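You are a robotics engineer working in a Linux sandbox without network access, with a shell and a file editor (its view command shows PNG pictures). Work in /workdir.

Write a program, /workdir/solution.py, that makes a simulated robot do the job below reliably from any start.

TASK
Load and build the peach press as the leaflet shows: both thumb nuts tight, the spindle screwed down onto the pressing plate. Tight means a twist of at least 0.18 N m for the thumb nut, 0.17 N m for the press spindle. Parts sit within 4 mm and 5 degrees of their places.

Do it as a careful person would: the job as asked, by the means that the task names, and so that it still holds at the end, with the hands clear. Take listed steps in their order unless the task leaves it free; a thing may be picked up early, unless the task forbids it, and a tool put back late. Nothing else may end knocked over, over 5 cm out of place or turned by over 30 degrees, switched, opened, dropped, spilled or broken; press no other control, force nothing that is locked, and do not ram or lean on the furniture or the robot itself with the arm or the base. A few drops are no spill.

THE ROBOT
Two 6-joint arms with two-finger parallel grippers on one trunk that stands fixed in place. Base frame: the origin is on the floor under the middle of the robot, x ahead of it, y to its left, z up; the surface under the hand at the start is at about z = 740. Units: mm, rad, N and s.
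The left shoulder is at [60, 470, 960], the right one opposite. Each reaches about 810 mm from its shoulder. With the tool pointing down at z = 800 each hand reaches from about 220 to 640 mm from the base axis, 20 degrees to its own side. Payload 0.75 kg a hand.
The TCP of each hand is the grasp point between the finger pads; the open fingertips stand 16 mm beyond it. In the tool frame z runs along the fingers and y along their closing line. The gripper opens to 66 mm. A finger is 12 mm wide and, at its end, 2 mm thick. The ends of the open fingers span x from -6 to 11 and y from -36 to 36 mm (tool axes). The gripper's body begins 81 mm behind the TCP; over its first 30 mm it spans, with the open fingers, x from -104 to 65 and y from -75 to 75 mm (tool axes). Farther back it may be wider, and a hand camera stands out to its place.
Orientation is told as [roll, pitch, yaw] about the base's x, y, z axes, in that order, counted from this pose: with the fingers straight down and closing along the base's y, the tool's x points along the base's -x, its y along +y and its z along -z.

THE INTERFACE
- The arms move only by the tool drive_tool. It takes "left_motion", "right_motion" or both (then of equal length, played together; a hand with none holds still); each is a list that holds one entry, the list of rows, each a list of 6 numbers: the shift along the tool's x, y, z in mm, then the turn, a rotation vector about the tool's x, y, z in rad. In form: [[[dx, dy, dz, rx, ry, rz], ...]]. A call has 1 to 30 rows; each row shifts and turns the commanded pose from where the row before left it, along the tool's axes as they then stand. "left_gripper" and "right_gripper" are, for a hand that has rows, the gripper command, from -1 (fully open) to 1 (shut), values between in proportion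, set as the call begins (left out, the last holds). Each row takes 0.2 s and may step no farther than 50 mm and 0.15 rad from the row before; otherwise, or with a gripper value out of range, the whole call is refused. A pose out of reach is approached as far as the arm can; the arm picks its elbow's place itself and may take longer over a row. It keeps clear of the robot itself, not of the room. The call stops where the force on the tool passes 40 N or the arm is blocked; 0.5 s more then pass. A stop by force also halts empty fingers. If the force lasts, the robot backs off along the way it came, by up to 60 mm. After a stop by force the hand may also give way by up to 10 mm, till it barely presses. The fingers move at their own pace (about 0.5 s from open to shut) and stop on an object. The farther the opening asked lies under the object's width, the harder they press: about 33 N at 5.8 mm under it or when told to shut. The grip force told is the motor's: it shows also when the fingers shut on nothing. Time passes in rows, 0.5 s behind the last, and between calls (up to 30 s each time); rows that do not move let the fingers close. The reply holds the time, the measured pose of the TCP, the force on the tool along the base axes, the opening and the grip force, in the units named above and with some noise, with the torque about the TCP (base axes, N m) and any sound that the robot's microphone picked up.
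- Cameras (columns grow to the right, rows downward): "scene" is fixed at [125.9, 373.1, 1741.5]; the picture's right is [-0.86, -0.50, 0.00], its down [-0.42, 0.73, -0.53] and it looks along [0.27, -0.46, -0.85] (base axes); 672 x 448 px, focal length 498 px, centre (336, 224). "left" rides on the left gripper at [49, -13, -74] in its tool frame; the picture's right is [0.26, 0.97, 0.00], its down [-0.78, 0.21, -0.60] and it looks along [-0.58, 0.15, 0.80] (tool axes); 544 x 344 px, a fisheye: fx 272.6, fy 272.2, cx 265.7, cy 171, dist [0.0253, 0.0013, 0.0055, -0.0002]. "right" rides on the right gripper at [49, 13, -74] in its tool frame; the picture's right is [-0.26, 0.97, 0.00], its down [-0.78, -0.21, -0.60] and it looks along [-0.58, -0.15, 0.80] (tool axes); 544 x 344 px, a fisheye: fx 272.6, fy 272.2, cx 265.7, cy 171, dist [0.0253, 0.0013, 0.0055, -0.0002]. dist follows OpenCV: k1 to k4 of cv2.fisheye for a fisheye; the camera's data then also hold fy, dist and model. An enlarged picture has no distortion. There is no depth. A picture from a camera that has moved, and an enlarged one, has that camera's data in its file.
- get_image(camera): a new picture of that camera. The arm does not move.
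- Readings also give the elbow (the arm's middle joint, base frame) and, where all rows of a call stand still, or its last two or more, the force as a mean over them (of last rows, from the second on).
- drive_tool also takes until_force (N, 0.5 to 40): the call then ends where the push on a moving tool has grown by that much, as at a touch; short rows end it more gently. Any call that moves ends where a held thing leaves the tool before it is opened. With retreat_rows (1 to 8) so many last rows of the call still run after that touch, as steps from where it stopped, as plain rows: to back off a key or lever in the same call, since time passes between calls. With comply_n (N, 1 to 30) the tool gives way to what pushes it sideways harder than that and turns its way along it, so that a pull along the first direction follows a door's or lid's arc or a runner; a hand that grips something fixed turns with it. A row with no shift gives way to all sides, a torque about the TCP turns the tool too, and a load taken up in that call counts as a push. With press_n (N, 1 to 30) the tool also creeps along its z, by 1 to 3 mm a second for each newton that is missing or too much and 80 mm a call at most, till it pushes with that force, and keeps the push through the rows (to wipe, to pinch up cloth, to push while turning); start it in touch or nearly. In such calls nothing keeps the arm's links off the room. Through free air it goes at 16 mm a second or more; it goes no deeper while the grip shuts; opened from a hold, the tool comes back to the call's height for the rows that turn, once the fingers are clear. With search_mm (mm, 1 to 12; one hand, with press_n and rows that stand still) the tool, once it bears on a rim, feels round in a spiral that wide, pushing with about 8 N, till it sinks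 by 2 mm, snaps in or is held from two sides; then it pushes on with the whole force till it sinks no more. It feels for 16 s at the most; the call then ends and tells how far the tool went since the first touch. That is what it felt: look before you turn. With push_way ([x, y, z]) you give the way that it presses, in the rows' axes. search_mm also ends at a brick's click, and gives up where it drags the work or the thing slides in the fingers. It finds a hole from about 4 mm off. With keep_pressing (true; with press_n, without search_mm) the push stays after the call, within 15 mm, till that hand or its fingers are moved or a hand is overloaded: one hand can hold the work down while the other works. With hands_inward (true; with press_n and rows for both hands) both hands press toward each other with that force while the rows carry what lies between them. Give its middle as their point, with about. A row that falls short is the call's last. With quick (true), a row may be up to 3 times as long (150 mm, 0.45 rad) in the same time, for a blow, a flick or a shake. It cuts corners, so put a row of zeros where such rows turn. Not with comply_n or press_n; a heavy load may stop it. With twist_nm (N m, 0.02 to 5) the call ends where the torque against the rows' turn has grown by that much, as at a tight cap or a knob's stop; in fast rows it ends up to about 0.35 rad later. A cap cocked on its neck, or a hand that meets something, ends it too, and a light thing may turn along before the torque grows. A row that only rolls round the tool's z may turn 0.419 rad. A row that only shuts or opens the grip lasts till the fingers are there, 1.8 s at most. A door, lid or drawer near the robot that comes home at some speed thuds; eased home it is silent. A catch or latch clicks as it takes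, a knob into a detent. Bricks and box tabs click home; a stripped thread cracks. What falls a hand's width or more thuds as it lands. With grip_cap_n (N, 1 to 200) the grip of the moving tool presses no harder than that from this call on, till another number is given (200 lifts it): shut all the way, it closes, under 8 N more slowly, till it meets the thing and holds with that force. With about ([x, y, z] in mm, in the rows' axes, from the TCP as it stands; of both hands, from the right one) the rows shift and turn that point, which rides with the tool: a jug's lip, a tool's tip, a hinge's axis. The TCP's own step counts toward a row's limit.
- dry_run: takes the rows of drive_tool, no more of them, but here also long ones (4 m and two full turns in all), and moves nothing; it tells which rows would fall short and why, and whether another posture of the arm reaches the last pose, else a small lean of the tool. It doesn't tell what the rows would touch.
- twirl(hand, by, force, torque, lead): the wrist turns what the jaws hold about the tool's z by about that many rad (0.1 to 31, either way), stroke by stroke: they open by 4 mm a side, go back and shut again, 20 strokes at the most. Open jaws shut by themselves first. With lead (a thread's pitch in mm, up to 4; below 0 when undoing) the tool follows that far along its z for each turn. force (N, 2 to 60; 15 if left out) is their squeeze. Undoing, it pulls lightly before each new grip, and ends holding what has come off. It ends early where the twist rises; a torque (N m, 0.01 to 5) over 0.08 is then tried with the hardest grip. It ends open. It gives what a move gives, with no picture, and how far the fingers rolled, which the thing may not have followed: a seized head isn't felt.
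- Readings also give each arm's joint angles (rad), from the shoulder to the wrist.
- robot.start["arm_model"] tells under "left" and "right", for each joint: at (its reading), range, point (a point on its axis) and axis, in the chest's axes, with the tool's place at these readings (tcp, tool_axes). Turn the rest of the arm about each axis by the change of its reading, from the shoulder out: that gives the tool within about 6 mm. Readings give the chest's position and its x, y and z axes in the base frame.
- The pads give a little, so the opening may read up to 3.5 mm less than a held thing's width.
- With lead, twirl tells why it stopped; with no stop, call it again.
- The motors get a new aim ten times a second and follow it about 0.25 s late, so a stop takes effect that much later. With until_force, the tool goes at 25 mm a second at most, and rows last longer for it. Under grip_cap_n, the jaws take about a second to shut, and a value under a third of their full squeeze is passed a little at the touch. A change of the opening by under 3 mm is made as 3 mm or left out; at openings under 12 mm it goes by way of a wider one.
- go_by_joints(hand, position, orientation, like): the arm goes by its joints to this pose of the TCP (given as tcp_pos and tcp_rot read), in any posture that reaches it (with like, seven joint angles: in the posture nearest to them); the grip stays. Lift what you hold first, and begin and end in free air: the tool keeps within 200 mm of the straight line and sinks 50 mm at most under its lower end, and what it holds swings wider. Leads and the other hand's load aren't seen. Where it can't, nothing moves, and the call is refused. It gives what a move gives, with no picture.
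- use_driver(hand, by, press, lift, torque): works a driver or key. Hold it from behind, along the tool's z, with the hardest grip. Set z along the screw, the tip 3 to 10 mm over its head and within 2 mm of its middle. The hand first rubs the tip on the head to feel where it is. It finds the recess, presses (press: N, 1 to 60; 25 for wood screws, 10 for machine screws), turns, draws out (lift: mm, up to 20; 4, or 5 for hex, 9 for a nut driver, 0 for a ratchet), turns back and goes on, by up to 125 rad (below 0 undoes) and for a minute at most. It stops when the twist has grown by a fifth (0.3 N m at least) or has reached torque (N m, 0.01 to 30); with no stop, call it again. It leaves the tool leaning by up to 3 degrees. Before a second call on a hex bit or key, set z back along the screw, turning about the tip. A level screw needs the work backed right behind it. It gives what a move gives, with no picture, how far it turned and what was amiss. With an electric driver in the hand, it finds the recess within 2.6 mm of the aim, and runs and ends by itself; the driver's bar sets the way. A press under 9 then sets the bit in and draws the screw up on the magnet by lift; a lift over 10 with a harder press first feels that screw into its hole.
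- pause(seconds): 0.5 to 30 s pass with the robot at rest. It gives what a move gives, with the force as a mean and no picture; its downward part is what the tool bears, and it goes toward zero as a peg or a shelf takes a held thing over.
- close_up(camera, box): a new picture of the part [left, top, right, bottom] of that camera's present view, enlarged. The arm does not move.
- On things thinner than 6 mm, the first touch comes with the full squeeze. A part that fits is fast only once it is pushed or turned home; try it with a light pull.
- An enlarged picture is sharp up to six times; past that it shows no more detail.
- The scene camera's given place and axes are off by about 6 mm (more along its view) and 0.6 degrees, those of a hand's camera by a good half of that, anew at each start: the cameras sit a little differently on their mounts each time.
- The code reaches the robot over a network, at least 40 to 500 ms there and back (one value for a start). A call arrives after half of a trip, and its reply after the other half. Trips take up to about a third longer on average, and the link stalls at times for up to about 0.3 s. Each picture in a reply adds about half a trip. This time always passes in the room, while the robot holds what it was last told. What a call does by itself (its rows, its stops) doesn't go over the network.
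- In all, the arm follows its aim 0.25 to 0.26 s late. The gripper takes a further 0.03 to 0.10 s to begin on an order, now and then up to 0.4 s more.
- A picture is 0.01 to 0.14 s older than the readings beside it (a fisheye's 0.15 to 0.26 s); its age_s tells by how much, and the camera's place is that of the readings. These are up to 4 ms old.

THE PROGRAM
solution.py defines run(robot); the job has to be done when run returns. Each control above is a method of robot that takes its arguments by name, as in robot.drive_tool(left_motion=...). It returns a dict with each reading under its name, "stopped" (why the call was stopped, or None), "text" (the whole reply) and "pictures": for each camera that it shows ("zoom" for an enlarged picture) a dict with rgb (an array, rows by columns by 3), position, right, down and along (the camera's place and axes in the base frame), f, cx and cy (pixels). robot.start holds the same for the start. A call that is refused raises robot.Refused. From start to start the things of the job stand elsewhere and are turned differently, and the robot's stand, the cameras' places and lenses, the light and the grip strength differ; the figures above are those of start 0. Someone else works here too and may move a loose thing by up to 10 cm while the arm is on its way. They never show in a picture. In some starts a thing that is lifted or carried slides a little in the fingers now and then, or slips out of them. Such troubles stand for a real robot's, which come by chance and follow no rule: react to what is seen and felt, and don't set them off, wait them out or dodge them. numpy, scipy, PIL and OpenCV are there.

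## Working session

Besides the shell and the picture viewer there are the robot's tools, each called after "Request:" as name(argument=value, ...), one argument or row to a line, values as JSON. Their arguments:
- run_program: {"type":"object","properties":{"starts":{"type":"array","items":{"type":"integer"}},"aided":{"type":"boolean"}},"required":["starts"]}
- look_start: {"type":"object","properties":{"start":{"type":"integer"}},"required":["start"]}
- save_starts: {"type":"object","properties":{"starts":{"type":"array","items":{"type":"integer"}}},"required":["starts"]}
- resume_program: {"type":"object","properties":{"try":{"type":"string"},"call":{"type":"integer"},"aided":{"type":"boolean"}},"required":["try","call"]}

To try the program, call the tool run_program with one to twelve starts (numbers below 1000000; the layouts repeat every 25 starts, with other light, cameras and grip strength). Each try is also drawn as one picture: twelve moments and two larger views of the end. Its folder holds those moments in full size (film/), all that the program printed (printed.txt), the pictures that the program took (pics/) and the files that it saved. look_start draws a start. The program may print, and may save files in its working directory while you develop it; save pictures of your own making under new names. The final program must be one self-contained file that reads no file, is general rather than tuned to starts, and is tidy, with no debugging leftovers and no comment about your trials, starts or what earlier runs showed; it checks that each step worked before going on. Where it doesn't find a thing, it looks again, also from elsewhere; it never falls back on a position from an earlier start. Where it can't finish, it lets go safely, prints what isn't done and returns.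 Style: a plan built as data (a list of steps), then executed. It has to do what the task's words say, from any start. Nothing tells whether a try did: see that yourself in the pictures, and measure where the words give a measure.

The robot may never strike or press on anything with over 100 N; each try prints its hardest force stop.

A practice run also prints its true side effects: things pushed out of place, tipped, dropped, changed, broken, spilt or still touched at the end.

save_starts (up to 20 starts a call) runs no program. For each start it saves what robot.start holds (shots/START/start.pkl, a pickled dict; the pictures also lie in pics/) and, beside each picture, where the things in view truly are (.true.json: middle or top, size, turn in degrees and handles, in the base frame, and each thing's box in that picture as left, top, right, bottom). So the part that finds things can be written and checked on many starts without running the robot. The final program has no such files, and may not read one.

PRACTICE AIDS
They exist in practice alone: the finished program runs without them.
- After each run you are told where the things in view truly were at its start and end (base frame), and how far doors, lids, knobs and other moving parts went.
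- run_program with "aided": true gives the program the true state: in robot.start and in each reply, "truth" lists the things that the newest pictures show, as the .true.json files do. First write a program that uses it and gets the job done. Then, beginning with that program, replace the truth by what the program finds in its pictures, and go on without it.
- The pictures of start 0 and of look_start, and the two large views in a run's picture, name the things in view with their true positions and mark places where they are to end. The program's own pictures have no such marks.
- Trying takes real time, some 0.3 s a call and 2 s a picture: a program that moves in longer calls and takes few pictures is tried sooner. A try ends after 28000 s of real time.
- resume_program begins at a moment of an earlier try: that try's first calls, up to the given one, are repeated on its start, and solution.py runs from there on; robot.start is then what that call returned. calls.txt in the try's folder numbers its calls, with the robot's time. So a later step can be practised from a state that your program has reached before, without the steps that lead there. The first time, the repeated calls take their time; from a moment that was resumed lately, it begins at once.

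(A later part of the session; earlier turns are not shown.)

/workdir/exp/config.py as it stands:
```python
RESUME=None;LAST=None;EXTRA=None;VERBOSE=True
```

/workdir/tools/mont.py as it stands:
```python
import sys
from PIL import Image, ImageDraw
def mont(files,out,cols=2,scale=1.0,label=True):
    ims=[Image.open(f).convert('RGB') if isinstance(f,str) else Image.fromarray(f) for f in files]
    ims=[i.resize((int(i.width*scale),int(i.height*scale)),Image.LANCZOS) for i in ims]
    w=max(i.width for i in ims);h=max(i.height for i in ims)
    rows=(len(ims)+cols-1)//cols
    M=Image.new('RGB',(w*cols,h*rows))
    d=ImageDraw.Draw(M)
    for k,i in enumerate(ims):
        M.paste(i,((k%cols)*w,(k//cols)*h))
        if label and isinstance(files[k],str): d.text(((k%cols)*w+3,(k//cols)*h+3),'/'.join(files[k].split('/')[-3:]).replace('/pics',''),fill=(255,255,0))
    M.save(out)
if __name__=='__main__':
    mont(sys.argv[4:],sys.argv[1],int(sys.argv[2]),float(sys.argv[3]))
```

```bash
cd /workdir; cat src/h_builder.py
```

```text
# ---------------------------------------------------------------- handling the parts

HOVER = 22.0


@dataclass
class Seat:
    """Where a part belongs on the press base."""
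    thing: Thing
    z: float
    x: float = 0.0
    centred_on: tuple = ()
    entry: float = 0.0      # how far above the seat the part can first touch something
    leeway: float = 2.2     # how far aside it may end up


class Hands:
    """Picks things up and puts them down."""

    def __init__(self, arms, room, scout):
        self.arms, self.room, self.scout = arms, room, scout

    def use(self, arm):
        for other in self.arms:
            if other is not arm:
                self.room.park(other)

    def costs(self, thing, pose, opening, rise):
        """The cost of working at a thing in a pose, by arm, turn of the thing and grip."""
        tools = pose @ likenesses(thing.shape)[:, None] @ GRIPS[thing.shape].tools
        return np.array([work_costs(self.room, arm, [thing], tools, opening, rise) for arm in self.arms])

    def pick_costs(self, thing):
        grips = GRIPS[thing.shape]
        return self.costs(thing, thing.pose, grips.opening, 25) + grips.costs

    def put_costs(self, thing, goal, entry):
        return self.costs(thing, goal, GRIPS[thing.shape].release, entry + HOVER).min(1)

    def recheck(self, arm, thing):
        """Looks at a thing from where the arm is and corrects its pose; tells whether it is still there."""
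        view, shape = arm.look(extent(thing, 16)), thing.shape
        seen = refit(view, shape, thing.pose, doubt(shape, 3), doubt(shape, 9, max(shape.wobble, 0.1)),
                     self.room.others(thing))
        if seen.near_merit > 0.5:
            thing.pose, thing.seen_from = seen.pose, view.eye
            self.room.bed(thing)
        return seen.near_merit > 0.5

    def free_spots(self, thing, keep_clear):
        """Poses in which a thing could lie on the table well clear of all else, the nearest first."""
        shape = thing.shape
        rest = min(shape.rests, key=lambda pose: pose[2, 3])
        headings = np.arange(0, shape.symmetry or 2 * np.pi * (lean(rest) > 0.1) + 0.1, 30 * DEG)
        x, y, yaw = grid(np.arange(self.room.front + 30, 680, 35), np.arange(self.room.right + 80, 560, 35), headings)
        poses = shift(x, y, TABLE) @ turn('z', yaw) @ rest
        points = carry(poses, shape.creases[::len(shape.creases) // 30, 0])
        gaps = np.minimum(points[..., 0] - self.room.front, points[..., 1] - self.room.right - 40).min(1)
        for other in self.room.others(thing) + list(keep_clear):
            near = length(poses[:, :3, 3] - other.middle) < other.shape.radius + 2 * shape.radius + 40
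            gaps[near] = np.minimum(gaps[near], other.distance(points[near]).min(1))
        poses = poses[gaps > 28]
        return poses[np.argsort(length(poses[:, :3, 3] - thing.middle))]

    def best_spot(self, thing, later_costs, keep_clear):
        """The free spot to which a thing can be taken, and from which it can be taken on, at the least cost."""
        grips, first_costs = GRIPS[thing.shape], self.pick_costs(thing).min(1)
        spots = self.free_spots(thing, keep_clear)
        spots = spots[::len(spots) // 250 + 1]

        def total(put, take):
            return (first_costs + put).min((-1, -2)) + (later_costs + take + grips.costs).min((-1, -2))

        rough = np.full((len(spots), *first_costs.shape), np.inf)
        for side, arm in enumerate(self.arms):
            ways = np.isfinite(first_costs[side]) | (later_costs[side] + grips.costs < 2)
            if ways.any():
                tools = spots[:, None, None] @ likenesses(thing.shape)[::1 if thing.shape.symmetry else 2, None] @ grips.tools[ways]
                rough[:, side, ways] = reach_costs(arm, tools, 25).min(1)
        detours = length(spots[:, :3, 3] - thing.middle) / 250
        choices = []
        for index in np.argsort(total(rough, rough) + detours)[:10]:
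            put = self.put_costs(thing, shift(z=grips.drop) @ spots[index], 0)
            take = self.costs(thing, spots[index], grips.opening, 25).min(1)
            choices.append((total(put, take) + detours[index], spots[index], put))
        return min(choices, key=lambda choice: choice[0], default=(np.inf, None, None))

    def set_aside(self, thing, later_costs=None, keep_clear=()):
        """Moves a thing to a free spot on the table; tells whether it got there."""
        grips = GRIPS[thing.shape]
        if later_costs is None:
            later_costs = np.zeros((len(self.arms), len(grips.tools)))
        cost, spot, put_costs = self.best_spot(thing, later_costs, keep_clear)
        if not np.isfinite(cost):
            return self.uncover(thing, keep_clear)
        arm = self.pick(thing, put_costs)
        if arm is None:
            return False
        goal = self.hover(arm, spot, 0)
        thing.pose = arm.tool() @ arm.in_hand
        self.measure_load(arm, arm.look(extent(thing, 10)))
        self.lower(arm, aligned(goal, thing.pose, thing.shape), 0, exact=False)
        self.let_go(arm, grips.release)
        if not self.recheck(arm, thing):
            self.scout.search(thing)
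        return True

    def uncover(self, thing, keep_clear):
        """Sets aside the neighbour that keeps the fingers from a thing."""
        neighbours = [other for other in self.room.others(thing) if other.shape in GRIPS]
        for other in sorted(neighbours, key=lambda other: other.distance(thing.middle))[:3]:
            pose, other.pose = other.pose, None
            freed = np.isfinite(self.pick_costs(thing)).any()
            other.pose = pose
            if freed and np.isfinite(self.pick_costs(other)).any() and not np.isfinite(self.pick_costs(thing)).any():
                self.set_aside(other, keep_clear=[*keep_clear, Thing('', Shape([Round((70, 0), (70, 30))]), on_table(thing.pose))])
                return False
        raise Trouble(f'the {thing.name} is out of reach')

    def pick(self, thing, later_costs):
        """Takes hold of a thing with the arm and grip that suit what comes later; gives the arm, or None."""
        grips = GRIPS[thing.shape]
        costs = self.pick_costs(thing) + later_costs[:, None]
        side, turned, way = np.unravel_index(costs.argmin(), costs.shape)
        arm, grip = self.arms[side], likenesses(thing.shape)[turned] @ grips.tools[way]
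        self.use(arm)
        self.room.travel(arm, arm.solve(thing.pose @ grip @ shift(z=-STAND_OFF)))
        arm.grip(OPEN)
        expected = thing.pose
        if not self.recheck(arm, thing):
            self.scout.search(thing)
            return None
        tool = aligned(thing.pose, expected, thing.shape) @ grip
        change = step_of(invert(expected @ grip) @ tool)
        if (length(change[:3]) > 10 or length(change[3:]) > 0.12
                or not np.isfinite(work_costs(self.room, arm, [thing], tool[None], grips.opening, 25)[0])):
            return None
        arm.grip(grips.opening)
        arm.straight(tool @ shift(z=-22), 10)
        arm.settle(tool @ shift(z=-20), across=0.8, upright=2.5, spin=2 * DEG, tries=5)
        arm.settle(tool @ shift(z=-9), across=1.0, upright=2.0, spin=2 * DEG, tries=4)
        arm.settle(tool, across=0.7, upright=0.7, spin=2 * DEG, tries=6)
        if length(arm.tool()[:3, 3] - tool[:3, 3]) < 2.5:
            arm.grip(0, grips.squeeze)
            if -5 < arm.opening - grips.width < 4:
                arm.held, arm.in_hand = thing, invert(arm.tool()) @ thing.pose
                arm.straight(shift(z=25) @ arm.tool(), 8)
                return arm
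        print(f'{thing.name}: no hold, trying again')
        self.let_go(arm, grips.opening)
        return None

    def let_go(self, arm, opening):
        if arm.held:
            arm.drop()
        arm.grip(opening)
        arm.straight(arm.tool() @ shift(z=-STAND_OFF), 8)
        arm.grip(OPEN)

    def hover(self, arm, goal, entry):
        """Brings what the arm holds over a goal, turned as suits the arm."""
        thing = arm.held
        goals = goal @ likenesses(thing.shape)
        tools = shift(z=GRIPS[thing.shape].drop) @ goals @ invert(arm.in_hand)
        costs = work_costs(self.room, arm, [thing], tools, GRIPS[thing.shape].release, entry + HOVER)
        if not np.isfinite(costs).any():
            costs = reach_costs(arm, tools, entry + HOVER)
        goal = goals[costs.argmin()]
        self.room.travel(arm, arm.solve(shift(z=entry + HOVER) @ goal @ invert(arm.in_hand)))
        return goal

    def measure_load(self, arm, view):
        """Finds how the held thing lies in the fingers."""
        thing = arm.held
        if arm.opening < GRIPS[thing.shape].width - 8:
            raise Slipped(f'the {arm.drop().name} is gone from the fingers')
        seen = refit(view, thing.shape, view.tool @ arm.in_hand, [1.5] * 3 + [0.035] * 3, [5] * 3 + [0.15] * 3)
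        if seen.near_merit > 0.4:
            arm.in_hand = invert(view.tool) @ seen.pose
        thing.pose = view.tool @ arm.in_hand

    def lower(self, arm, goal, entry, exact=True):
        """Lowers the held thing to where it can be let go; gives by how much it stays above that."""
        drop, slack = GRIPS[arm.held.shape].drop, 1 if exact else 4
        spin = 0.35 * DEG if arm.held.shape.symmetry and exact else 5 * DEG
        first = max(entry + 2.5, drop + 4)
        arm.straight(shift(z=first + 5) @ goal @ invert(arm.in_hand), 8)
        arm.settle(shift(z=first) @ goal, arm.in_hand, across=0.55 * slack, spin=spin, tries=12)
        for height in np.linspace(first, drop, int((first - drop) / 6) + 2)[1:]:
            for _ in range(2):
                arm.settle(shift(z=height) @ goal, arm.in_hand, 0.9 * slack, 0.8 if height == drop else 2, 2 * spin, tries=3)
                reached = (invert(goal) @ arm.tool() @ arm.in_hand)[2, 3]
                if reached < height + (1.5 if height == drop else 3):
                    break
            else:
                break
        return reached - drop


class Press:
    """The press as it grows: each seated part becomes a piece of the base's shape."""

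    def __init__(self, base, room):
        self.base, self.room, self.seated = base, room, {}

    def goal(self, seat):
        middle = np.mean([self.seated[thing][:2, 3] for thing in seat.centred_on] or [[seat.x, 0]], 0)
        return self.base.pose @ shift(*middle, seat.z)

    def measure(self, view, others):
        """Corrects the press's pose from a view; tells whether the view shows it."""
        for spread in ([2, 2, 1.2, 0.006, 0.006, 0.015], [9, 9, 2, 0.01, 0.01, 0.08]):
            seen = fit(view, self.base.shape, on_table(self.base.pose), spread, others)
            if seen.edges > 0.45:
                self.base.pose = seen.pose
                return True
        return False

    def add(self, thing):
        self.seated[thing] = invert(self.base.pose) @ thing.pose
        self.room.things.remove(thing)
        self.base.shape = Shape(self.base.shape.solids + [Placed(thing.shape, self.seated[thing])],
                                paints=BASE.paints, symmetry=BASE.symmetry)


# ---------------------------------------------------------------- bringing the base within reach

PULL_HEIGHT = 50.0
TRAILS = np.array([170.0, 250.0, 400.0])    # a pulled base swings round behind its post like a trailer this long


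def pulled(pose, post, targets, trail, stages=9):
    """The poses that the base goes through while a post is pulled straight to each target."""
    start = carry(pose, np.array([[post, 0, 0]]))[0, :2]
    ways = (targets - start)[:, None] * np.linspace(0, 1, stages)[:, None]
    yaw = heading(pose[:3, 0])
    aside = wrap(yaw + np.pi * (post < 0) - heading(ways[:, -1:]))
    yaws = yaw - aside + 2 * np.arctan(np.tan(aside / 2) * np.exp(-length(ways) / trail))
    return shift(*np.moveaxis(start + ways, -1, 0), TABLE) @ turn('z', yaws) @ shift(-post)


class Hauler:
    """Pulls the base by a post to where the arms can work on it."""

    def __init__(self, hands, base):
        self.hands, self.room, self.arms, self.base = hands, hands.room, hands.arms, base

    def awkwardness(self, poses):
        """How badly the base would stand: the nuts and spindle need an upright hand, the parts an arm on their side."""
        shoulders = np.array([arm.shoulder[:2] for arm in self.arms])
        screws = carry(poses, spots((*POSTS, 0), [0], 0))[..., None, :2]
        far = length(screws - shoulders)
        cost = (np.maximum(far.min(-1) - 515, 0) / 32) ** 2 + 30 * np.maximum(far.min(-1) - 560, 0).clip(0, 100) ** 0.5
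        cost = cost.sum(-1)
        for thing in self.room.others():
            if thing.shape in GRIPS:
                fetch, screwed = length(thing.middle[:2] - shoulders), thing.shape is NUT
                put = far[..., :2, :].max(-2) + 110 if screwed else far[..., 2, :]
                direct = (np.maximum(np.maximum(put, fetch * (fetch > 690)) - 610, 0) / 110) ** 2 + 9 * (put > 675) + 9 * (fetch > 720)
                cost = cost + np.minimum(direct.min(-1), 2.5)
        corners = carry(poses, spots((-100, 100), (-65, 65), 0))
        return cost + np.maximum(self.room.front + 12 - corners[..., 0].min(-1), 0)

    def in_the_way(self, thing, poses):
        """Whether the base would come too close to a thing on each of these ways."""
        points = carry(thing.pose, thing.shape.creases[::len(thing.shape.creases) // 40, 0])

        def gap(frames):
            local = np.abs(carry(invert(frames), points[points[:, 2] < TABLE + 160]))
            return corner_distance(local[..., 0] - 100, local[..., 1] - 65).min(-1)

        needed = np.minimum(gap(self.base.pose) - 2 + 25 * np.linspace(0, 1, poses.shape[-3]), 14)
        return (gap(poses) < needed).any((0, -1))

    def pulls(self):
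        """All pulls as (cost, post, target, things in the way), the cheapest first."""
        targets = np.array(grid(np.arange(180, 640, 18.0), np.arange(-380, 380, 18.0))).T
        options = []
        for post in POSTS:
            poses = np.array([pulled(self.base.pose, post, targets, trail) for trail in TRAILS])
            ends = self.awkwardness(poses[:, :, -1])
            costs = (ends.max(0) + ends[1]) / 2 + length(poses[1, :, -1, :3, 3] - self.base.pose[:3, 3]) / 200
            costs += np.abs(wrap(heading(poses[0, :, -1, :3, 0]) - heading(poses[2, :, -1, :3, 0]))) * 2
            chosen = np.flatnonzero(costs < self.awkwardness(self.base.pose))
            hit = {thing: self.in_the_way(thing, poses[:, chosen]) for thing in self.room.others(self.base)}
            for number, index in enumerate(chosen):
                things = [thing for thing in hit if hit[thing][number]]
                if all(thing.shape in GRIPS for thing in things):
                    options.append((costs[index] + 1.5 * len(things), post, targets[index], things))
        return sorted(options, key=lambda option: option[0])

    def grip_for(self, post, target, left_out):
        """The arm and the tool pose that can hold the post all along the pull, or None."""
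        start, stages = self.base.pose, pulled(self.base.pose, post, target[None], TRAILS[1], 4)[0]
        places = carry(stages, np.array([[post, 0, PULL_HEIGHT]]))[:, 0]
        turns = pointing(*grid(np.arange(0, 360, 15) * DEG, np.array([42, 52, 62]) * DEG, [0, np.pi])) @ shift(-2, 0, -2)
        costs = np.zeros((len(self.arms), len(turns)))
        for self.base.pose, place in zip(stages, places):
            for side, arm in enumerate(self.arms):
                open_ways = np.isfinite(costs[side])
                costs[side, open_ways] += work_costs(self.room, arm, left_out, shift(*place) @ turns[open_ways], 44, 0)
        self.base.pose = start
        side, way = np.unravel_index(costs.argmin(), costs.shape)
        return (self.arms[side], turns[way]) if np.isfinite(costs.min()) else None

    def next_pull(self):
        """The best pull that an arm can make, or None if the base stands well enough."""
        now = self.awkwardness(self.base.pose)
        for cost, post, target, things in self.pulls()[:150:3]:
            grip = cost < now - 1.5 and self.grip_for(post, target, things)
            if grip:
                return post, target, things, *grip
        return None

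    def pull(self, post, target, arm, wrist):
        def holding():
            return shift(*carry(self.base.pose, np.array([[post, 0, PULL_HEIGHT]]))[0]) @ wrist

        self.hands.use(arm)
        self.room.travel(arm, arm.solve(holding() @ shift(z=-STAND_OFF)))
        expected = holding()
        if not self.find_base(arm, 3) or length(holding()[:3, 3] - expected[:3, 3]) > 8:
            return
        arm.grip(44)
        arm.straight(holding() @ shift(z=-15), 10)
        arm.settle(holding(), across=1.5, upright=2.5, spin=3 * DEG, tries=5)
        arm.grip(0)
        if 11 < arm.opening < 19:
            start, sag = arm.tool(), arm.sag.copy()
            origin = reached = carry(self.base.pose, np.array([[post, 0, 0]]))[0, :2]
            for lead in (10, 14, 18, 22, 26, 30):
                if (target - reached) @ unit(target - origin) < 3:
                    break
                arm.straight(shift(*target - origin + lead * unit(target - reached)) @ start, 9)
                arm.sag, reached = sag.copy(), origin + (arm.tool() - start)[:2, 3]
            arm.relax()
            self.base.pose = pulled(self.base.pose, post, reached[None], TRAILS[1])[0, -1]
        self.hands.let_go(arm, 44)
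        self.hands.scout.search(self.base, lost=False)

    def find_base(self, arm, across):
        seen = fit(arm.look(extent(self.base, 10)), self.base.shape, self.base.pose, doubt(self.base.shape, across))
        if seen.edges > 0.5:
            self.base.pose = on_table(seen.pose)
        else:
            self.hands.scout.search(self.base)
        return seen.edges > 0.5


# ---------------------------------------------------------------- threads

ROLLS = np.linspace(-2.8, 2.8, 41)


@dataclass
class Thread:
    pitch: float
    grasp: float    # the height of the grasp point over the foot of the turned thing
    home: float     # the height of that foot over the table when it has run down
    twist: float    # the torque that counts as tight


class Screwing:
    """Turns a nut or the spindle down its thread, stroke by stroke, with the hand upright over it."""

    def __init__(self, hands, press, thing, thread):
        self.hands, self.room, self.press, self.thing, self.thread = hands, hands.room, press, thing, thread
        self.opening = min(GRIPS[thing.shape].width + 14, OPEN)
        _, self.arm, self.first, self.last = min((self.stroke_of(arm) for arm in hands.arms), key=lambda way: way[0])

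    def posture(self, arm, roll, above=0.0):
        joints = arm.solve(shift(*self.thing.pose[:3, 3] + [0, 0, self.thread.grasp + above]) @ DOWN)
        return np.where(np.arange(6) == 5, np.asarray(roll)[..., None], joints)

    def stroke_of(self, arm):
        """The longest stroke that an arm has room for: its cost, the arm, and the rolls at its ends."""
        postures = self.posture(arm, ROLLS)
        free = self.room.clearance(arm, postures, self.opening, [self.thing, self.press.base]) > 10
        runs = np.split(np.arange(len(ROLLS)), np.flatnonzero(np.diff(free)) + 1)
        run = max(runs, key=lambda run: free[run].sum())
        cost = reach_costs(arm, arm.tool(self.posture(arm, 0.0)), 0) + (20 / len(run) if free[run[0]] else np.inf)
        return cost, arm, ROLLS[run[0]], ROLLS[run[-1]]

    def left_to_go(self):
        return (invert(self.press.base.pose) @ self.thing.pose)[2, 3] - self.thread.home

    def measure(self, across):
        """Corrects the pose of the turned thing from a picture; tells whether the picture shows it."""
        view = self.arm.look(extent(self.thing, 10 + 3 * across))
        level = shift(*self.thing.pose[:3, 3]) @ turn('z', heading(self.thing.pose[:3, 0]))
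        seen = fit(view, self.thing.shape, level, [across, across, 2.5, 0.02, 0.02, 0], [self.press.base])
        if seen.near_merit > 0.45:
            self.thing.pose = seen.pose
        return seen.near_merit > 0.45

    def centre(self, roll, above=0.0):
        self.arm.settle(self.arm.tool(self.posture(self.arm, roll, above)), across=0.9, upright=1.2, spin=0.2, tries=5)

    def stroke(self):
        """Runs the thing down with a light grip; tells whether it met its seat."""
        arm, start = self.arm, self.arm.joints[5]
        arm.grip(0, 8)
        if arm.opening < GRIPS[self.thing.shape].width - 8:
            arm.grip(OPEN)
            raise Slipped(f'the {self.thing.name} is not between the fingers')
        arm.straight(shift(z=-1) @ arm.tool())
        feed = self.thread.pitch * (self.last - start) / (2 * np.pi)
        seated = not arm.roll(self.last - start, feed, 0.4 if self.left_to_go() > 1.5 * feed + 1 else 0.14, twist_nm=0.12)
        arm.grip(self.opening)
        self.thing.pose = shift(z=-self.thread.pitch * (arm.joints[5] - start) / (2 * np.pi)) @ self.thing.pose
        if not arm.aim_known:
            arm.take_aim()
        arm.roll(self.first - arm.aim[5])
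        return seated

    def tighten(self):
        """Turns on in small steps with the hardest grip; gives the torque that the thing withstood."""
        arm = self.arm
        arm.roll(0.1)
        friction = np.mean([arm.twist() for _ in range(4) if arm.roll(0.01)])
        arm.grip(0)
        twists = [0.0]
        while len(twists) < 25 and np.mean(twists[-2:]) < self.thread.twist + 0.1 and arm.roll(0.015):
            twists.append(arm.twist() - friction)
        arm.grip(self.opening)
        return np.convolve(twists, [0.5, 0.5]).max()

    def run(self):
        """Gives the torque that was reached."""
        arm, twist, unseen = self.arm, 0.0, 0
        self.hands.use(arm)
        self.room.travel(arm, self.posture(arm, self.first, STAND_OFF - 15))
        arm.grip(OPEN)
        if not self.measure(3):
            raise Slipped(f'the {self.thing.name} is not on its thread')
        self.centre(self.first, 20)
        arm.straight(arm.tool(self.posture(arm, self.first, 2)), 8)
        for _ in range(int(24 * 5.6 / (self.last - self.first))):
            self.centre(self.first)
            seated = self.stroke()
            unseen = 0 if self.measure(1) else unseen + 1
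            if seated:
                self.centre(self.first)
                twist = self.tighten()
            if twist > self.thread.twist + 0.05 or unseen > 2:
                break
        self.hands.let_go(arm, self.opening)
        return twist
```

```bash
cd /workdir; cat src/i_job.py; cat exp/harness.py; cat tools/go.sh tools/dev.py tools/build.py
```

```text
# ---------------------------------------------------------------- the job

class Job:
    def __init__(self, robot):
        self.arms, self.room = [Arm(robot, side) for side in SHOULDERS], Room()
        self.room.things = [Thing(name, shape) for name, shape in THINGS]
        self.named = {thing.name: thing for thing in self.room.things}
        self.base = self.named['press base']
        self.scout, self.press = Scout(self.arms, self.room, self.base), Press(self.base, self.room)
        self.hands = Hands(self.arms, self.room, self.scout)

    def look_around(self):
        """Calibrates the arms on the press base and finds everything on the table."""
        for arm in self.arms:
            self.room.park(arm)
        views, stations = [], list(SURVEYS)
        while not self.scout.find(self.base, views, calibrated=False):
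            if not stations:
                raise Trouble('the press base is nowhere to be seen')
            views += self.scout.survey(stations.pop(0))
        for arm in self.arms:
            self.scout.calibrate(arm)
        while [thing for thing in self.room.things if thing.pose is None and not self.scout.find(thing, views)]:
            if not stations:
                raise Trouble('not found: ' + ', '.join(thing.name for thing in self.room.things if thing.pose is None))
            views += self.scout.survey(stations.pop(0))
        for thing in self.room.things:
            self.room.bed(thing)
        self.scout.find_table_edges(views)
        self.room.floor = TABLE

    def place_base(self):
        """Pulls the base to where the arms can work on it, after clearing its way."""
        hauler = Hauler(self.hands, self.base)
        for _ in range(10):
            pull = hauler.next_pull()
            if pull is None:
                return
            post, target, things, arm, wrist = pull
            if things:
                way = pulled(self.base.pose, post, target[None], TRAILS[1])[0]
                self.careful(things[0], self.hands.set_aside, things[0], keep_clear=[Thing('', BASE, pose) for pose in way])
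            else:
                hauler.pull(post, target, arm, wrist)

    def careful(self, thing, action, *details, **options):
        """Carries out an action with a thing; if the thing slips, finds it again and gives False."""
        try:
            return action(*details, **options)
        except Slipped as slip:
            print(slip)
            for arm in self.arms:
                arm.grip(OPEN)
            self.scout.search(thing)
            return False

    def bring_over(self, arm, seat):
        """Holds the part over its seat and measures both; gives the goal."""
        thing = arm.held
        goal = self.hands.hover(arm, self.press.goal(seat), seat.entry)
        for _ in range(4):
            thing.pose = arm.tool() @ arm.in_hand
            view = arm.look(np.vstack([extent(thing, 8), carry(goal, around(75, 0))]))
            self.hands.measure_load(arm, view)
            if not self.press.measure(view, [thing]):
                self.scout.search(self.base)
                self.hands.use(arm)
                goal = self.hands.hover(arm, self.press.goal(seat), seat.entry)
                continue
            goal = aligned(self.press.goal(seat), thing.pose, thing.shape)
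            above = shift(z=seat.entry + HOVER) @ goal
            error = step_of(invert(above) @ thing.pose)
            if length(error[:2]) < 5 and length(error[3:]) < 4 * DEG:
                return goal
            arm.straight(above @ invert(arm.in_hand), 8)
        raise Trouble(f'the {thing.name} could not be lined up with its place')

    def is_seated(self, arm, seat):
        thing = seat.thing
        view = arm.look(np.vstack([extent(thing, 8), carry(self.press.goal(seat), around(70, 0))]))
        self.press.measure(view, [thing])
        goal = aligned(self.press.goal(seat), thing.pose, thing.shape)
        seen = refit(view, thing.shape, goal, [2, 2, 1.5, 0.025, 0.025, 0.02], [6, 6, 6, 0.2, 0.2, 0.1], [self.base])
        if seen.near_merit < 0.45:
            self.scout.search(thing)
            return False
        error, thing.pose = step_of(invert(goal) @ seen.pose), seen.pose
        if length(error[:2]) < seat.leeway and abs(error[2]) < 2.8 and length(error[3:]) < 3.5 * DEG:
            return True
        print(f'{thing.name}: it does not sit well, taking it up again')
        seat.leeway = min(seat.leeway + 0.5, 3.2)
        return False

    def try_seat(self, seat):
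        thing, grips = seat.thing, GRIPS[seat.thing.shape]
        put_costs = self.hands.put_costs(thing, shift(z=grips.drop) @ self.press.goal(seat), seat.entry)
        if not np.isfinite(put_costs).any():
            raise Trouble(f'the place of the {thing.name} is out of reach')
        if not np.isfinite(self.hands.pick_costs(thing).min(1) + put_costs).any():
            self.hands.set_aside(thing, put_costs)
            return False
        arm = self.hands.pick(thing, put_costs)
        if arm is None:
            return False
        for aside in np.vstack([np.zeros((2, 3)), around(1.2, 0, 4)]):
            goal = self.bring_over(arm, seat)
            if self.hands.lower(arm, shift(*aside) @ goal, seat.entry) < 2:
                break
            print(f'{thing.name}: it does not go down, trying again')
            arm.straight(shift(z=seat.entry + HOVER) @ goal @ invert(arm.in_hand), 8)
        else:
            raise Trouble(f'the {thing.name} does not go into its place')
        self.hands.let_go(arm, grips.release)
        return self.is_seated(arm, seat)

    def fit_part(self, name, z, x=0.0, centred_on=(), entry=0.0, thread=None):
        thing = self.named[name]
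        seat = Seat(thing, z, x, [self.named[other] for other in centred_on], entry)
        if not any(self.careful(thing, self.try_seat, seat) for _ in range(10)):
            raise Trouble(f'the {name} could not be put in its place')
        if thread:
            screwing = Screwing(self.hands, self.press, thing, thread)
            twist = screwing.run()
            print(f'{name}: {twist:.2f} N m, {screwing.left_to_go():.1f} mm over its seat')
        self.press.add(thing)

    def stand_clear(self):
        for arm in self.arms:
            self.room.park(arm)


THINGS = [('press base', BASE), ('leaflet', LEAFLET), ('cross bar', BAR), ('first peach ring', RING),
          ('second peach ring', RING), ('press spindle', SPINDLE), ('juice pan', PAN), ('drain plate', DRAIN),
          ('divider plate', DIVIDER), ('pressing plate', PRESSER), ('plate board', BOARD), ('fruit dish', DISH),
          ('first thumb nut', NUT), ('second thumb nut', NUT), ('press sleeve', SLEEVE), ('spindle rest', REST)]

PAN_FLOOR, BAR_TOP = RECESS_FLOOR + 4, POST_TOP + 16
NUT_THREAD = Thread(pitch=1.25, grasp=20, home=BAR_TOP, twist=0.18)
SPINDLE_THREAD = Thread(pitch=1.7, grasp=73, home=PAN_FLOOR + 84, twist=0.17)
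PLAN = [
    ('look over the table', Job.look_around, {}),
    ('bring the base within reach', Job.place_base, {}),
    ('juice pan into the base', Job.fit_part, dict(name='juice pan', z=RECESS_FLOOR, entry=5)),
    ('drain plate onto the pin', Job.fit_part,
     dict(name='drain plate', z=PAN_FLOOR, centred_on=['juice pan'], entry=7)),
    ('first peach ring', Job.fit_part, dict(name='first peach ring', z=PAN_FLOOR + 8, centred_on=['drain plate'])),
    ('divider plate', Job.fit_part, dict(name='divider plate', z=PAN_FLOOR + 24, centred_on=['drain plate'])),
    ('second peach ring', Job.fit_part, dict(name='second peach ring', z=PAN_FLOOR + 29, centred_on=['drain plate'])),
    ('sleeve over the stack', Job.fit_part,
     dict(name='press sleeve', z=PAN_FLOOR, centred_on=['drain plate', 'divider plate'], entry=45)),
    ('pressing plate into the sleeve', Job.fit_part,
     dict(name='pressing plate', z=PAN_FLOOR + 45, centred_on=['press sleeve'], entry=21)),
    ('cross bar onto the studs', Job.fit_part, dict(name='cross bar', z=POST_TOP, entry=STUD_TOP - POST_TOP)),
    ('first thumb nut, tight', Job.fit_part,
     dict(name='first thumb nut', z=STUD_TOP - 4.5, x=POST_X, entry=4.5, thread=NUT_THREAD)),
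    ('second thumb nut, tight', Job.fit_part,
     dict(name='second thumb nut', z=STUD_TOP - 4.5, x=-POST_X, entry=4.5, thread=NUT_THREAD)),
    ('spindle down onto the pressing plate, tight', Job.fit_part,
     dict(name='press spindle', z=BAR_TOP - 21, centred_on=['cross bar'], entry=21, thread=SPINDLE_THREAD)),
    ('hands clear', Job.stand_clear, {}),
]


def run(robot):
    job = Job(robot)
    for number, (title, action, details) in enumerate(PLAN):
        try:
            action(job, **details)
        except (Trouble, robot.Refused) as trouble:
            print(f'Stopped: {trouble}. Not done: ' + '; '.join(step[0] for step in PLAN[number:]))
            break
# ---- development harness
import pickle,os,time,traceback,sys
np.set_printoptions(precision=1,suppress=True,linewidth=200)
exec(open('/workdir/exp/config.py').read())
class Spy:
    def __init__(s,r,n0=0): s.r=r;s.n=n0;s.start=r.start;s.Refused=r.Refused;s.truth=[];s.t=0;s.last=None
    def __getattr__(s,k):
        f=getattr(s.r,k)
        def g(**a):
            s.n+=1;r=f(**a);s.t=r.get('t',s.t);s.last=r
            if k=='close_up':
                t=r.get('truth');s.truth=(t['things'] if isinstance(t,dict) else t) or []
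            if r.get('stopped') or any('out of reach' in x for x in r) or k in('twirl',) or 'sound' in r['text'].lower() or 'heard' in r['text'].lower():
                log('!!',k,[l for l in r['text'].split('\n') if not l.startswith(('left_','right_','chest','t:','left joints','right joints'))])
            return r
        return g
SPY=None;T0=time.time();JOB=None;FITS=[]
import builtins
def log(*a):
    with open('log.txt','a') as f:builtins.print(f'[{SPY.n} {SPY.t:.0f}s {time.time()-T0:.0f}]',*a,file=f)
def print(*a):log('>>',*a)
def shape_name(sh): return next((k for k,v in globals().items() if v is sh and k.isupper()),'PRESS')
_fit=fit
def fit(view,shape,guess,spread,others=()):
    r=_fit(view,shape,guess,spread,others);who=sys._getframe(1).f_code.co_name
    who=sys._getframe(2).f_code.co_name if who=='refit' else who
    if who in('find','<listcomp>','calibrate'):return r
    n=shape_name(shape);d=step_of(invert(guess)@r.pose);m=carry(r.pose,shape.middle[None])[0]
    tr=min(SPY.truth,key=lambda t:length(np.array(t['centre'])-m),default=None)
    log(f'  {who} {n} e{r.edges:.2f} p{r.paint:.2f} s{r.share:.2f} moved',d[:3],d[3:]/DEG,('truth '+str(m-tr['centre'])) if tr and length(m-tr['centre'])<30 else '')
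    if not hasattr(view,'im'):view.im=view.rgb.copy();view.n=SPY.n
    k=Sketch(view,shape,r.pose,others)
    for u,w in k.pixels(r.pose,k.edges[:,0]):
        if abs(u)<2000 and abs(w)<2000:cv2.circle(view.im,(int(u*16),int(w*16)),14,(0,255,255) if n in('PRESS','BASE') else (255,0,255),-1,cv2.LINE_AA,4)
    cv2.imwrite(f'ov{view.n:04d}.jpg',view.im[...,::-1])
    FITS.append(dict(n=SPY.n,who=who,name=n,guess=guess,spread=spread,pose=r.pose,cam=view.pose,tool=view.tool,side=view.arm.side,opening=view.opening,f=view.focal,c=view.centre,mount=view.arm.mount,colour=view.arm.table_colour,png=cv2.imencode('.png',view.rgb)[1],others=[(shape_name(o.shape),o.pose) for o in others],seated={t.name:p for t,p in JOB.press.seated.items()}))
    return r
_settle=Arm.settle
def settle(self,goal,riding=np.eye(4),*a,**k):
    n=SPY.n;ok=_settle(self,goal,riding,*a,**k);now=self.tool()@riding
    if VERBOSE:log('    settle',ok,SPY.n-n,now[:3,3]-goal[:3,3],step_of(now@invert(goal))[3:]/DEG,'F',self.force)
    return ok
Arm.settle=settle
_survey=Scout.survey;VIEWS=[]
def survey(self,st):
    v=_survey(self,st);VIEWS.extend(dict(side=x.arm.side,joints=x.joints,f=x.focal,c=x.centre,png=cv2.imencode('.png',x.rgb)[1]) for x in v);return v
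Scout.survey=survey
_grip=Arm.grip
def grip(self,opening,*a,**k):
    _grip(self,opening,*a,**k)
    if opening==0:log('  grip',self.side,self.opening,SPY.last[self.side+'_grasp_force'],'tilt',round((np.pi-lean(self.tool()))/DEG),'q',np.round(self.joints,2).tolist())
Arm.grip=grip
_look=Arm.look
def look(self,*a):
    n=SPY.n;v=_look(self,*a)
    if JOB.press.seated:watch('look')
    return v
Arm.look=look
_straight=Arm.straight
def straight(self,goal,*a,**k):
    ok=_straight(self,goal,*a,**k)
    if sys._getframe(1).f_code.co_name=='pull':log('    pull',ok,self.tool()[:3,3],goal[:3,3],'F',self.force,self.opening)
    return ok
Arm.straight=straight
WATCH=globals().get('WATCH',False);KNOWN={}
def watch(tag,pic=False):
    if pic:
        t=SPY.get_image(camera='scene').get('truth');t=(t['things'] if isinstance(t,dict) else t) or []
    else:t=SPY.truth
    out=[]
    for x in t:
        if x['name'] in('leaflet','thumb nut','press spindle') or length(np.array(x['centre'][:2])-JOB.base.pose[:2,3])>12:continue
        k=x['name'].split()[-2 if 'plate' in x['name'] else -1]+(str(int(x['centre'][2]>783)) if 'ring' in x['name'] else '');v=(*map(int,x['centre']),int(x['yaw']),x['tilt'])
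        if KNOWN.get(k)!=v:out.append(f'{k}{v}'.replace(' ',''))
        KNOWN[k]=v
    if out:log('  ~',tag,*out)
_stroke=Screwing.stroke
def stroke(self):
    watch('before',WATCH);t=_stroke(self);log('  stroke',t,'left',round(self.left_to_go(),1),self.arm.force);watch('after',WATCH);return t
Screwing.stroke=stroke
_tighten=Screwing.tighten
def tighten(self):
    n=SPY.n;t=_tighten(self);log('  tighten',round(t,2),SPY.n-n,'left',round(self.left_to_go(),1));return t
Screwing.tighten=tighten
def state(job,i):
    return dict(i=i,n=SPY.n,arms=[{k:v for k,v in a.__dict__.items() if k not in('robot','held')}|{'held':a.held and a.held.name} for a in job.arms],poses={k:t.pose for k,t in job.named.items()},seated={t.name:p for t,p in job.press.seated.items()},room=(job.room.front,job.room.right,job.room.floor))
def restore(robot,S):
    st=dict(robot.r.start);st['pictures']={a['side']:a['lens'] for a in S['arms']}
    for a in S['arms']:
        for k,v in(('_tcp_pos',[400,0,1000]),('_tcp_rot',[0,0,0]),('_opening',66),('_ft_force',[0]*3),('_ft_torque',[0]*3)):st.setdefault(a['side']+k,v)
    robot.start=st;job=Job(robot)
    for a,d in zip(job.arms,S['arms']):a.__dict__.update(d);a.held=d['held'] and job.named[d['held']]
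    for k,p in S['poses'].items():job.named[k].pose=p
    for k,p in S['seated'].items():job.named[k].pose=job.base.pose@p;job.press.add(job.named[k])
    job.room.front,job.room.right,job.room.floor=S['room'];return job
def run(robot):
    global SPY,JOB
    SPY=Spy(robot);first=0
    if RESUME:
        S=pickle.load(open(f'/workdir/runs/{RESUME[0]}/state{RESUME[1]}.pkl','rb'));SPY.n=S['n'];job=restore(SPY,S);first=S['i']
    else:job=Job(SPY)
    JOB=job
    try:
        for i,(title,action,details) in list(enumerate(PLAN))[first:LAST]:
            log('==',i,title);action(job,**details);pickle.dump(state(job,i+1),open(f'state{i+1}.pkl','wb'))
            if i==0:
                pickle.dump(VIEWS,open('survey.pkl','wb'));log('found','; '.join(f'{k} {t.middle.round().astype(int).tolist()}' for k,t in job.named.items()),job.room.front,job.room.right)
        log('== end')
        if EXTRA:exec(open(EXTRA).read(),dict(globals(),job=job,robot=SPY))
    except Exception as e:log(traceback.format_exc()[-700:]);builtins.print('FAILED',i,repr(e)[:150])
    pickle.dump(FITS,open('fits.pkl','wb'));pickle.dump(VIEWS,open('survey.pkl','wb'))
#!/bin/bash
# go.sh [run i [last [extra [verbose]]]]
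cd /workdir
if [ -n "$1" ] && [ "$1" != - ]; then R="('$1',$2)"; python -c "import pickle;print('resume call',pickle.load(open('runs/$1/state$2.pkl','rb'))['n'])"; else R=None; fi
X=None; [ -n "$4" ] && [ "$4" != - ] && X="'/workdir/$4'"
echo "RESUME=$R;LAST=${3:-None};EXTRA=$X;VERBOSE=${5:-True}" > exp/config.py
python tools/build.py exp/harness.py && python -c "import solution"
import sys,glob,pickle,time,types
sys.path.insert(0,'/workdir/tools')
from build import source
from mont import mont
open('/workdir/tmp/lib.py','w').write(source());sys.path.insert(0,'/workdir/tmp')
from lib import *
np.set_printoptions(precision=2,suppress=True,linewidth=200)
DATA={int(f.split('start')[1].split('/')[0]):f for f in sorted(glob.glob('/workdir/runs/01[34]*/data.pkl'))}
def load(s,cal=True):
    D=pickle.load(open(DATA[s],'rb'));st=dict(D['start']);st['pictures']=D['lens'];rb=types.SimpleNamespace(start=st)
    arms={k:Arm(rb,k) for k in SHOULDERS};V=[]
    for sh in D['shots'][1:]:
        p=dict(sh['pic']);p['rgb']=cv2.imdecode(p['png'],1);a=arms[sh['side']];a.opening=sh['opening'];a.joints=arm_joints(a.given_root,camera_pose(p)@invert(a.given_mount));v=View(p,a);v.tag=sh['tag'];v.info=sh;V.append(v)
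    for a in arms.values():
        a.table_colour=table_colour([v for v in V if v.arm is a and v.tag=='survey'])
    if cal:
        C=pickle.load(open(f'/workdir/tmp/cal{s}.pkl','rb'))
        for k,a in arms.items():a.correct(C[k]);a.mount_doubt=1.
        D['base']=C['base']
    return D,arms,V
def truth(D,name): return [t for t in D['truth'] if t['name']==name]
def tpose(t): return shift(*t['centre'][:2],TABLE)@turn('z',t['yaw']*DEG)
def draw(v,shape,pose,s=1,others=(),im=None,col=(255,0,255)):
    if im is None: im=cv2.resize(v.rgb,None,fx=s,fy=s,interpolation=cv2.INTER_CUBIC)
    k=Sketch(v,shape,pose,others)
    for u,w in k.pixels(pose,k.edges[:,0]):
        if abs(u)<2000 and abs(w)<2000: cv2.circle(im,(int(((u+.5)*s-.5)*16),int(((w+.5)*s-.5)*16)),18,col,-1,cv2.LINE_AA,4)
    return im
NAMES={'press base':BASE,'juice pan':PAN,'drain plate':DRAIN,'peach ring':RING,'divider plate':DIVIDER,'press sleeve':SLEEVE,'pressing plate':PRESSER,'cross bar':BAR,'thumb nut':NUT,'press spindle':SPINDLE,'fruit dish':DISH,'plate board':BOARD,'spindle rest':REST,'leaflet':LEAFLET}
def job_at(run,i):
    S=pickle.load(open(f'/workdir/runs/{run}/state{i}.pkl','rb'));st={'pictures':{a['side']:a['lens'] for a in S['arms']}}
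    for a in S['arms']:
        for k,v in(('_tcp_pos',[400,0,1000]),('_tcp_rot',[0,0,0]),('_opening',66),('_ft_force',[0]*3),('_ft_torque',[0]*3)):st[a['side']+k]=v
    job=Job(types.SimpleNamespace(start=st))
    for a,d in zip(job.arms,S['arms']):a.__dict__.update(d);a.held=d['held'] and job.named[d['held']]
    for k,p in S['poses'].items():job.named[k].pose=p
    for k,p in S['seated'].items():job.named[k].pose=job.base.pose@p;job.press.add(job.named[k])
    job.room.front,job.room.right,job.room.floor=S['room'];return job
def fit_view(F):
    a=types.SimpleNamespace(opening=F['opening'],joints=None,tool=lambda j=None:F['tool'],mount=F['mount'],mount_doubt=1.2,table_colour=F['colour'],side=F['side'])
    return View(dict(rgb=cv2.imdecode(F['png'],1),f=F['f'],cx=F['c'][0],cy=F['c'][1]),a)
def fits(run): return pickle.load(open(f'/workdir/runs/{run}/fits.pkl','rb'))
import sys,glob,re
def source(extra=()):
    R=lambda f:open('/workdir/src/'+f).read()
    files=sorted(f.split('/')[-1] for f in glob.glob('/workdir/src/*.py'))
    s=''.join(R(f) for f in files if f not in('b_parts.py','c_colours.py'))
    s=s.replace('#SHAPES\n',R('b_parts.py')).replace('#COLOURS\n',R('c_colours.py'))
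    s=re.sub(r'\n{4,}','\n\n\n',s).rstrip('\n')+'\n'
    return s+''.join('\n\n'+open(f).read() for f in extra)
if __name__=='__main__':
    s=source(sys.argv[1:]);compile(s,'solution.py','exec');open('/workdir/solution.py','w').write(s)
```

```bash
cd /workdir; ls runs | tail -15; ls runs/043_start1 | head -30; ls runs/043_start1/film; ls start0/pics; cat runs/043_start1/log.txt | cut -c1-400 | head -20
```

```text
038_start0
039_start0
040_start0
041_start0
042_start0
043_start1
043_start10
043_start2
043_start3
043_start4
043_start5
043_start6
043_start7
043_start8
043_start9
calls.txt
film
film.png
fits.pkl
log.txt
pics
printed.txt
solution.py
survey.pkl
00_0s.png
01_5s.png
02_16s.png
03_21s.png
04_33s.png
05_39s.png
06_54s.png
07_59s.png
08_71s.png
09_76s.png
10_93s.png
11_98s.png
000_left.json
000_left.png
000_right.json
000_right.png
000_scene.json
000_scene.png
[0 0s 0] == 0 look over the table
[62 98s 84] !! drive_tool ['the right upper arm leant on something, up to 47 N', 'hardest press of base, trunk or arm so far: 46 N', 'stops so far: 1', 'stopped in row 8 (right hand): the arm was blocked (upper arm on something outside); the commanded pose is now the measured one']
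[62 98s 84] Traceback (most recent call last):
  File "solution.py", line 1982, in run
    log('==',i,title);action(job,**details);pickle.dump(state(job,i+1),open(f'state{i+1}.pkl','wb'))
                      ~~~~~~^^^^^^^^^^^^^^^
  File "solution.py", line 1726, in look_around
    self.scout.calibrate(arm)
    ~~~~~~~~~~~~~~~~~~~~^^^^^
  File "solution.py", line 1110, in calibrate
    if not self.room.travel(arm, joints, must=False):
           ~~~~~~~~~~~~~~~~^^^^^^^^^^^^^^^^^^^^^^^^^
  File "solution.py", line 984, in travel
    raise Trouble(f'the {arm.side} arm was stopped on its way')
<run_path>.Trouble: the right arm was stopped on its way
```

View /workdir/start0/pics/000_scene.png

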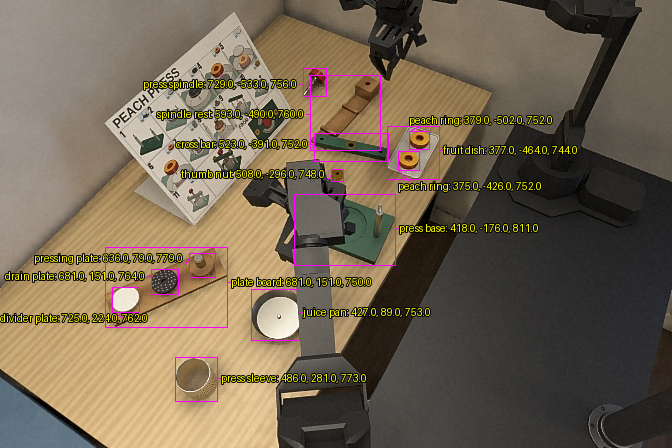

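```bash
cd /workdir; for s in 1 5 6 7 8; do echo == $s; grep '!!' runs/043_start$s/log.txt | cut -c1-330; tail -n 3 runs/043_start$s/calls.txt | cut -c1-300; done; head -5 runs/043_start1/calls.txt | cut -c1-300
```

```text
== 1
[62 98s 84] !! drive_tool ['the right upper arm leant on something, up to 47 N', 'hardest press of base, trunk or arm so far: 46 N', 'stops so far: 1', 'stopped in row 8 (right hand): the arm was blocked (upper arm on something outside); the commanded pose is now the measured one']
60 94.1 s pause
61 94.2 s close_up
62 97.5 s drive_tool
== 5
[77 127s 106] !! drive_tool ['the right upper arm leant on something, up to 38 N', 'hardest press of base, trunk or arm so far: 38 N', 'stops so far: 1', 'stopped in row 6 (right hand): the arm was blocked (upper arm on something outside); the commanded pose is now the measured one']
75 124.3 s pause
76 124.5 s close_up
77 127.2 s drive_tool
== 6
[80 144s 119] !! drive_tool ['the right upper arm leant on something, up to 42 N', 'hardest press of base, trunk or arm so far: 40 N', 'stops so far: 1', 'stopped in row 13 (right hand): the arm was blocked (upper arm on something outside); the commanded pose is now the measured one']
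78 140.0 s pause
79 140.3 s close_up
80 144.4 s drive_tool
== 7
[73 154s 126] !! drive_tool ['the right upper arm leant on something, up to 46 N', 'hardest press of base, trunk or arm so far: 45 N', 'stops so far: 1', 'stopped in row 6 (right hand): the arm was blocked (upper arm on something outside); the commanded pose is now the measured one']
71 150.1 s pause
72 150.6 s close_up
73 154.0 s drive_tool
== 8
[75 121s 102] !! drive_tool ['the right upper arm leant on something, up to 71 N', 'hardest press of base, trunk or arm so far: 67 N', 'stops so far: 1', 'stopped in row 8 (right hand): the arm was blocked (upper arm on something outside); the commanded pose is now the measured one']
73 118.0 s pause
74 118.2 s close_up
75 121.2 s drive_tool
1 1.8 s drive_tool
2 2.6 s go_by_joints
3 5.4 s drive_tool
4 7.6 s drive_tool
5 8.4 s go_by_joints
```

```bash
cd /workdir; python tools/mont.py tmp/m.png 3 0.75 runs/043_start1/film/11*.png runs/043_start5/film/11*.png runs/043_start6/film/11*.png runs/043_start7/film/11*.png runs/043_start8/film/11*.png runs/043_start10/film/11*.png
```

```text
(no output)
```

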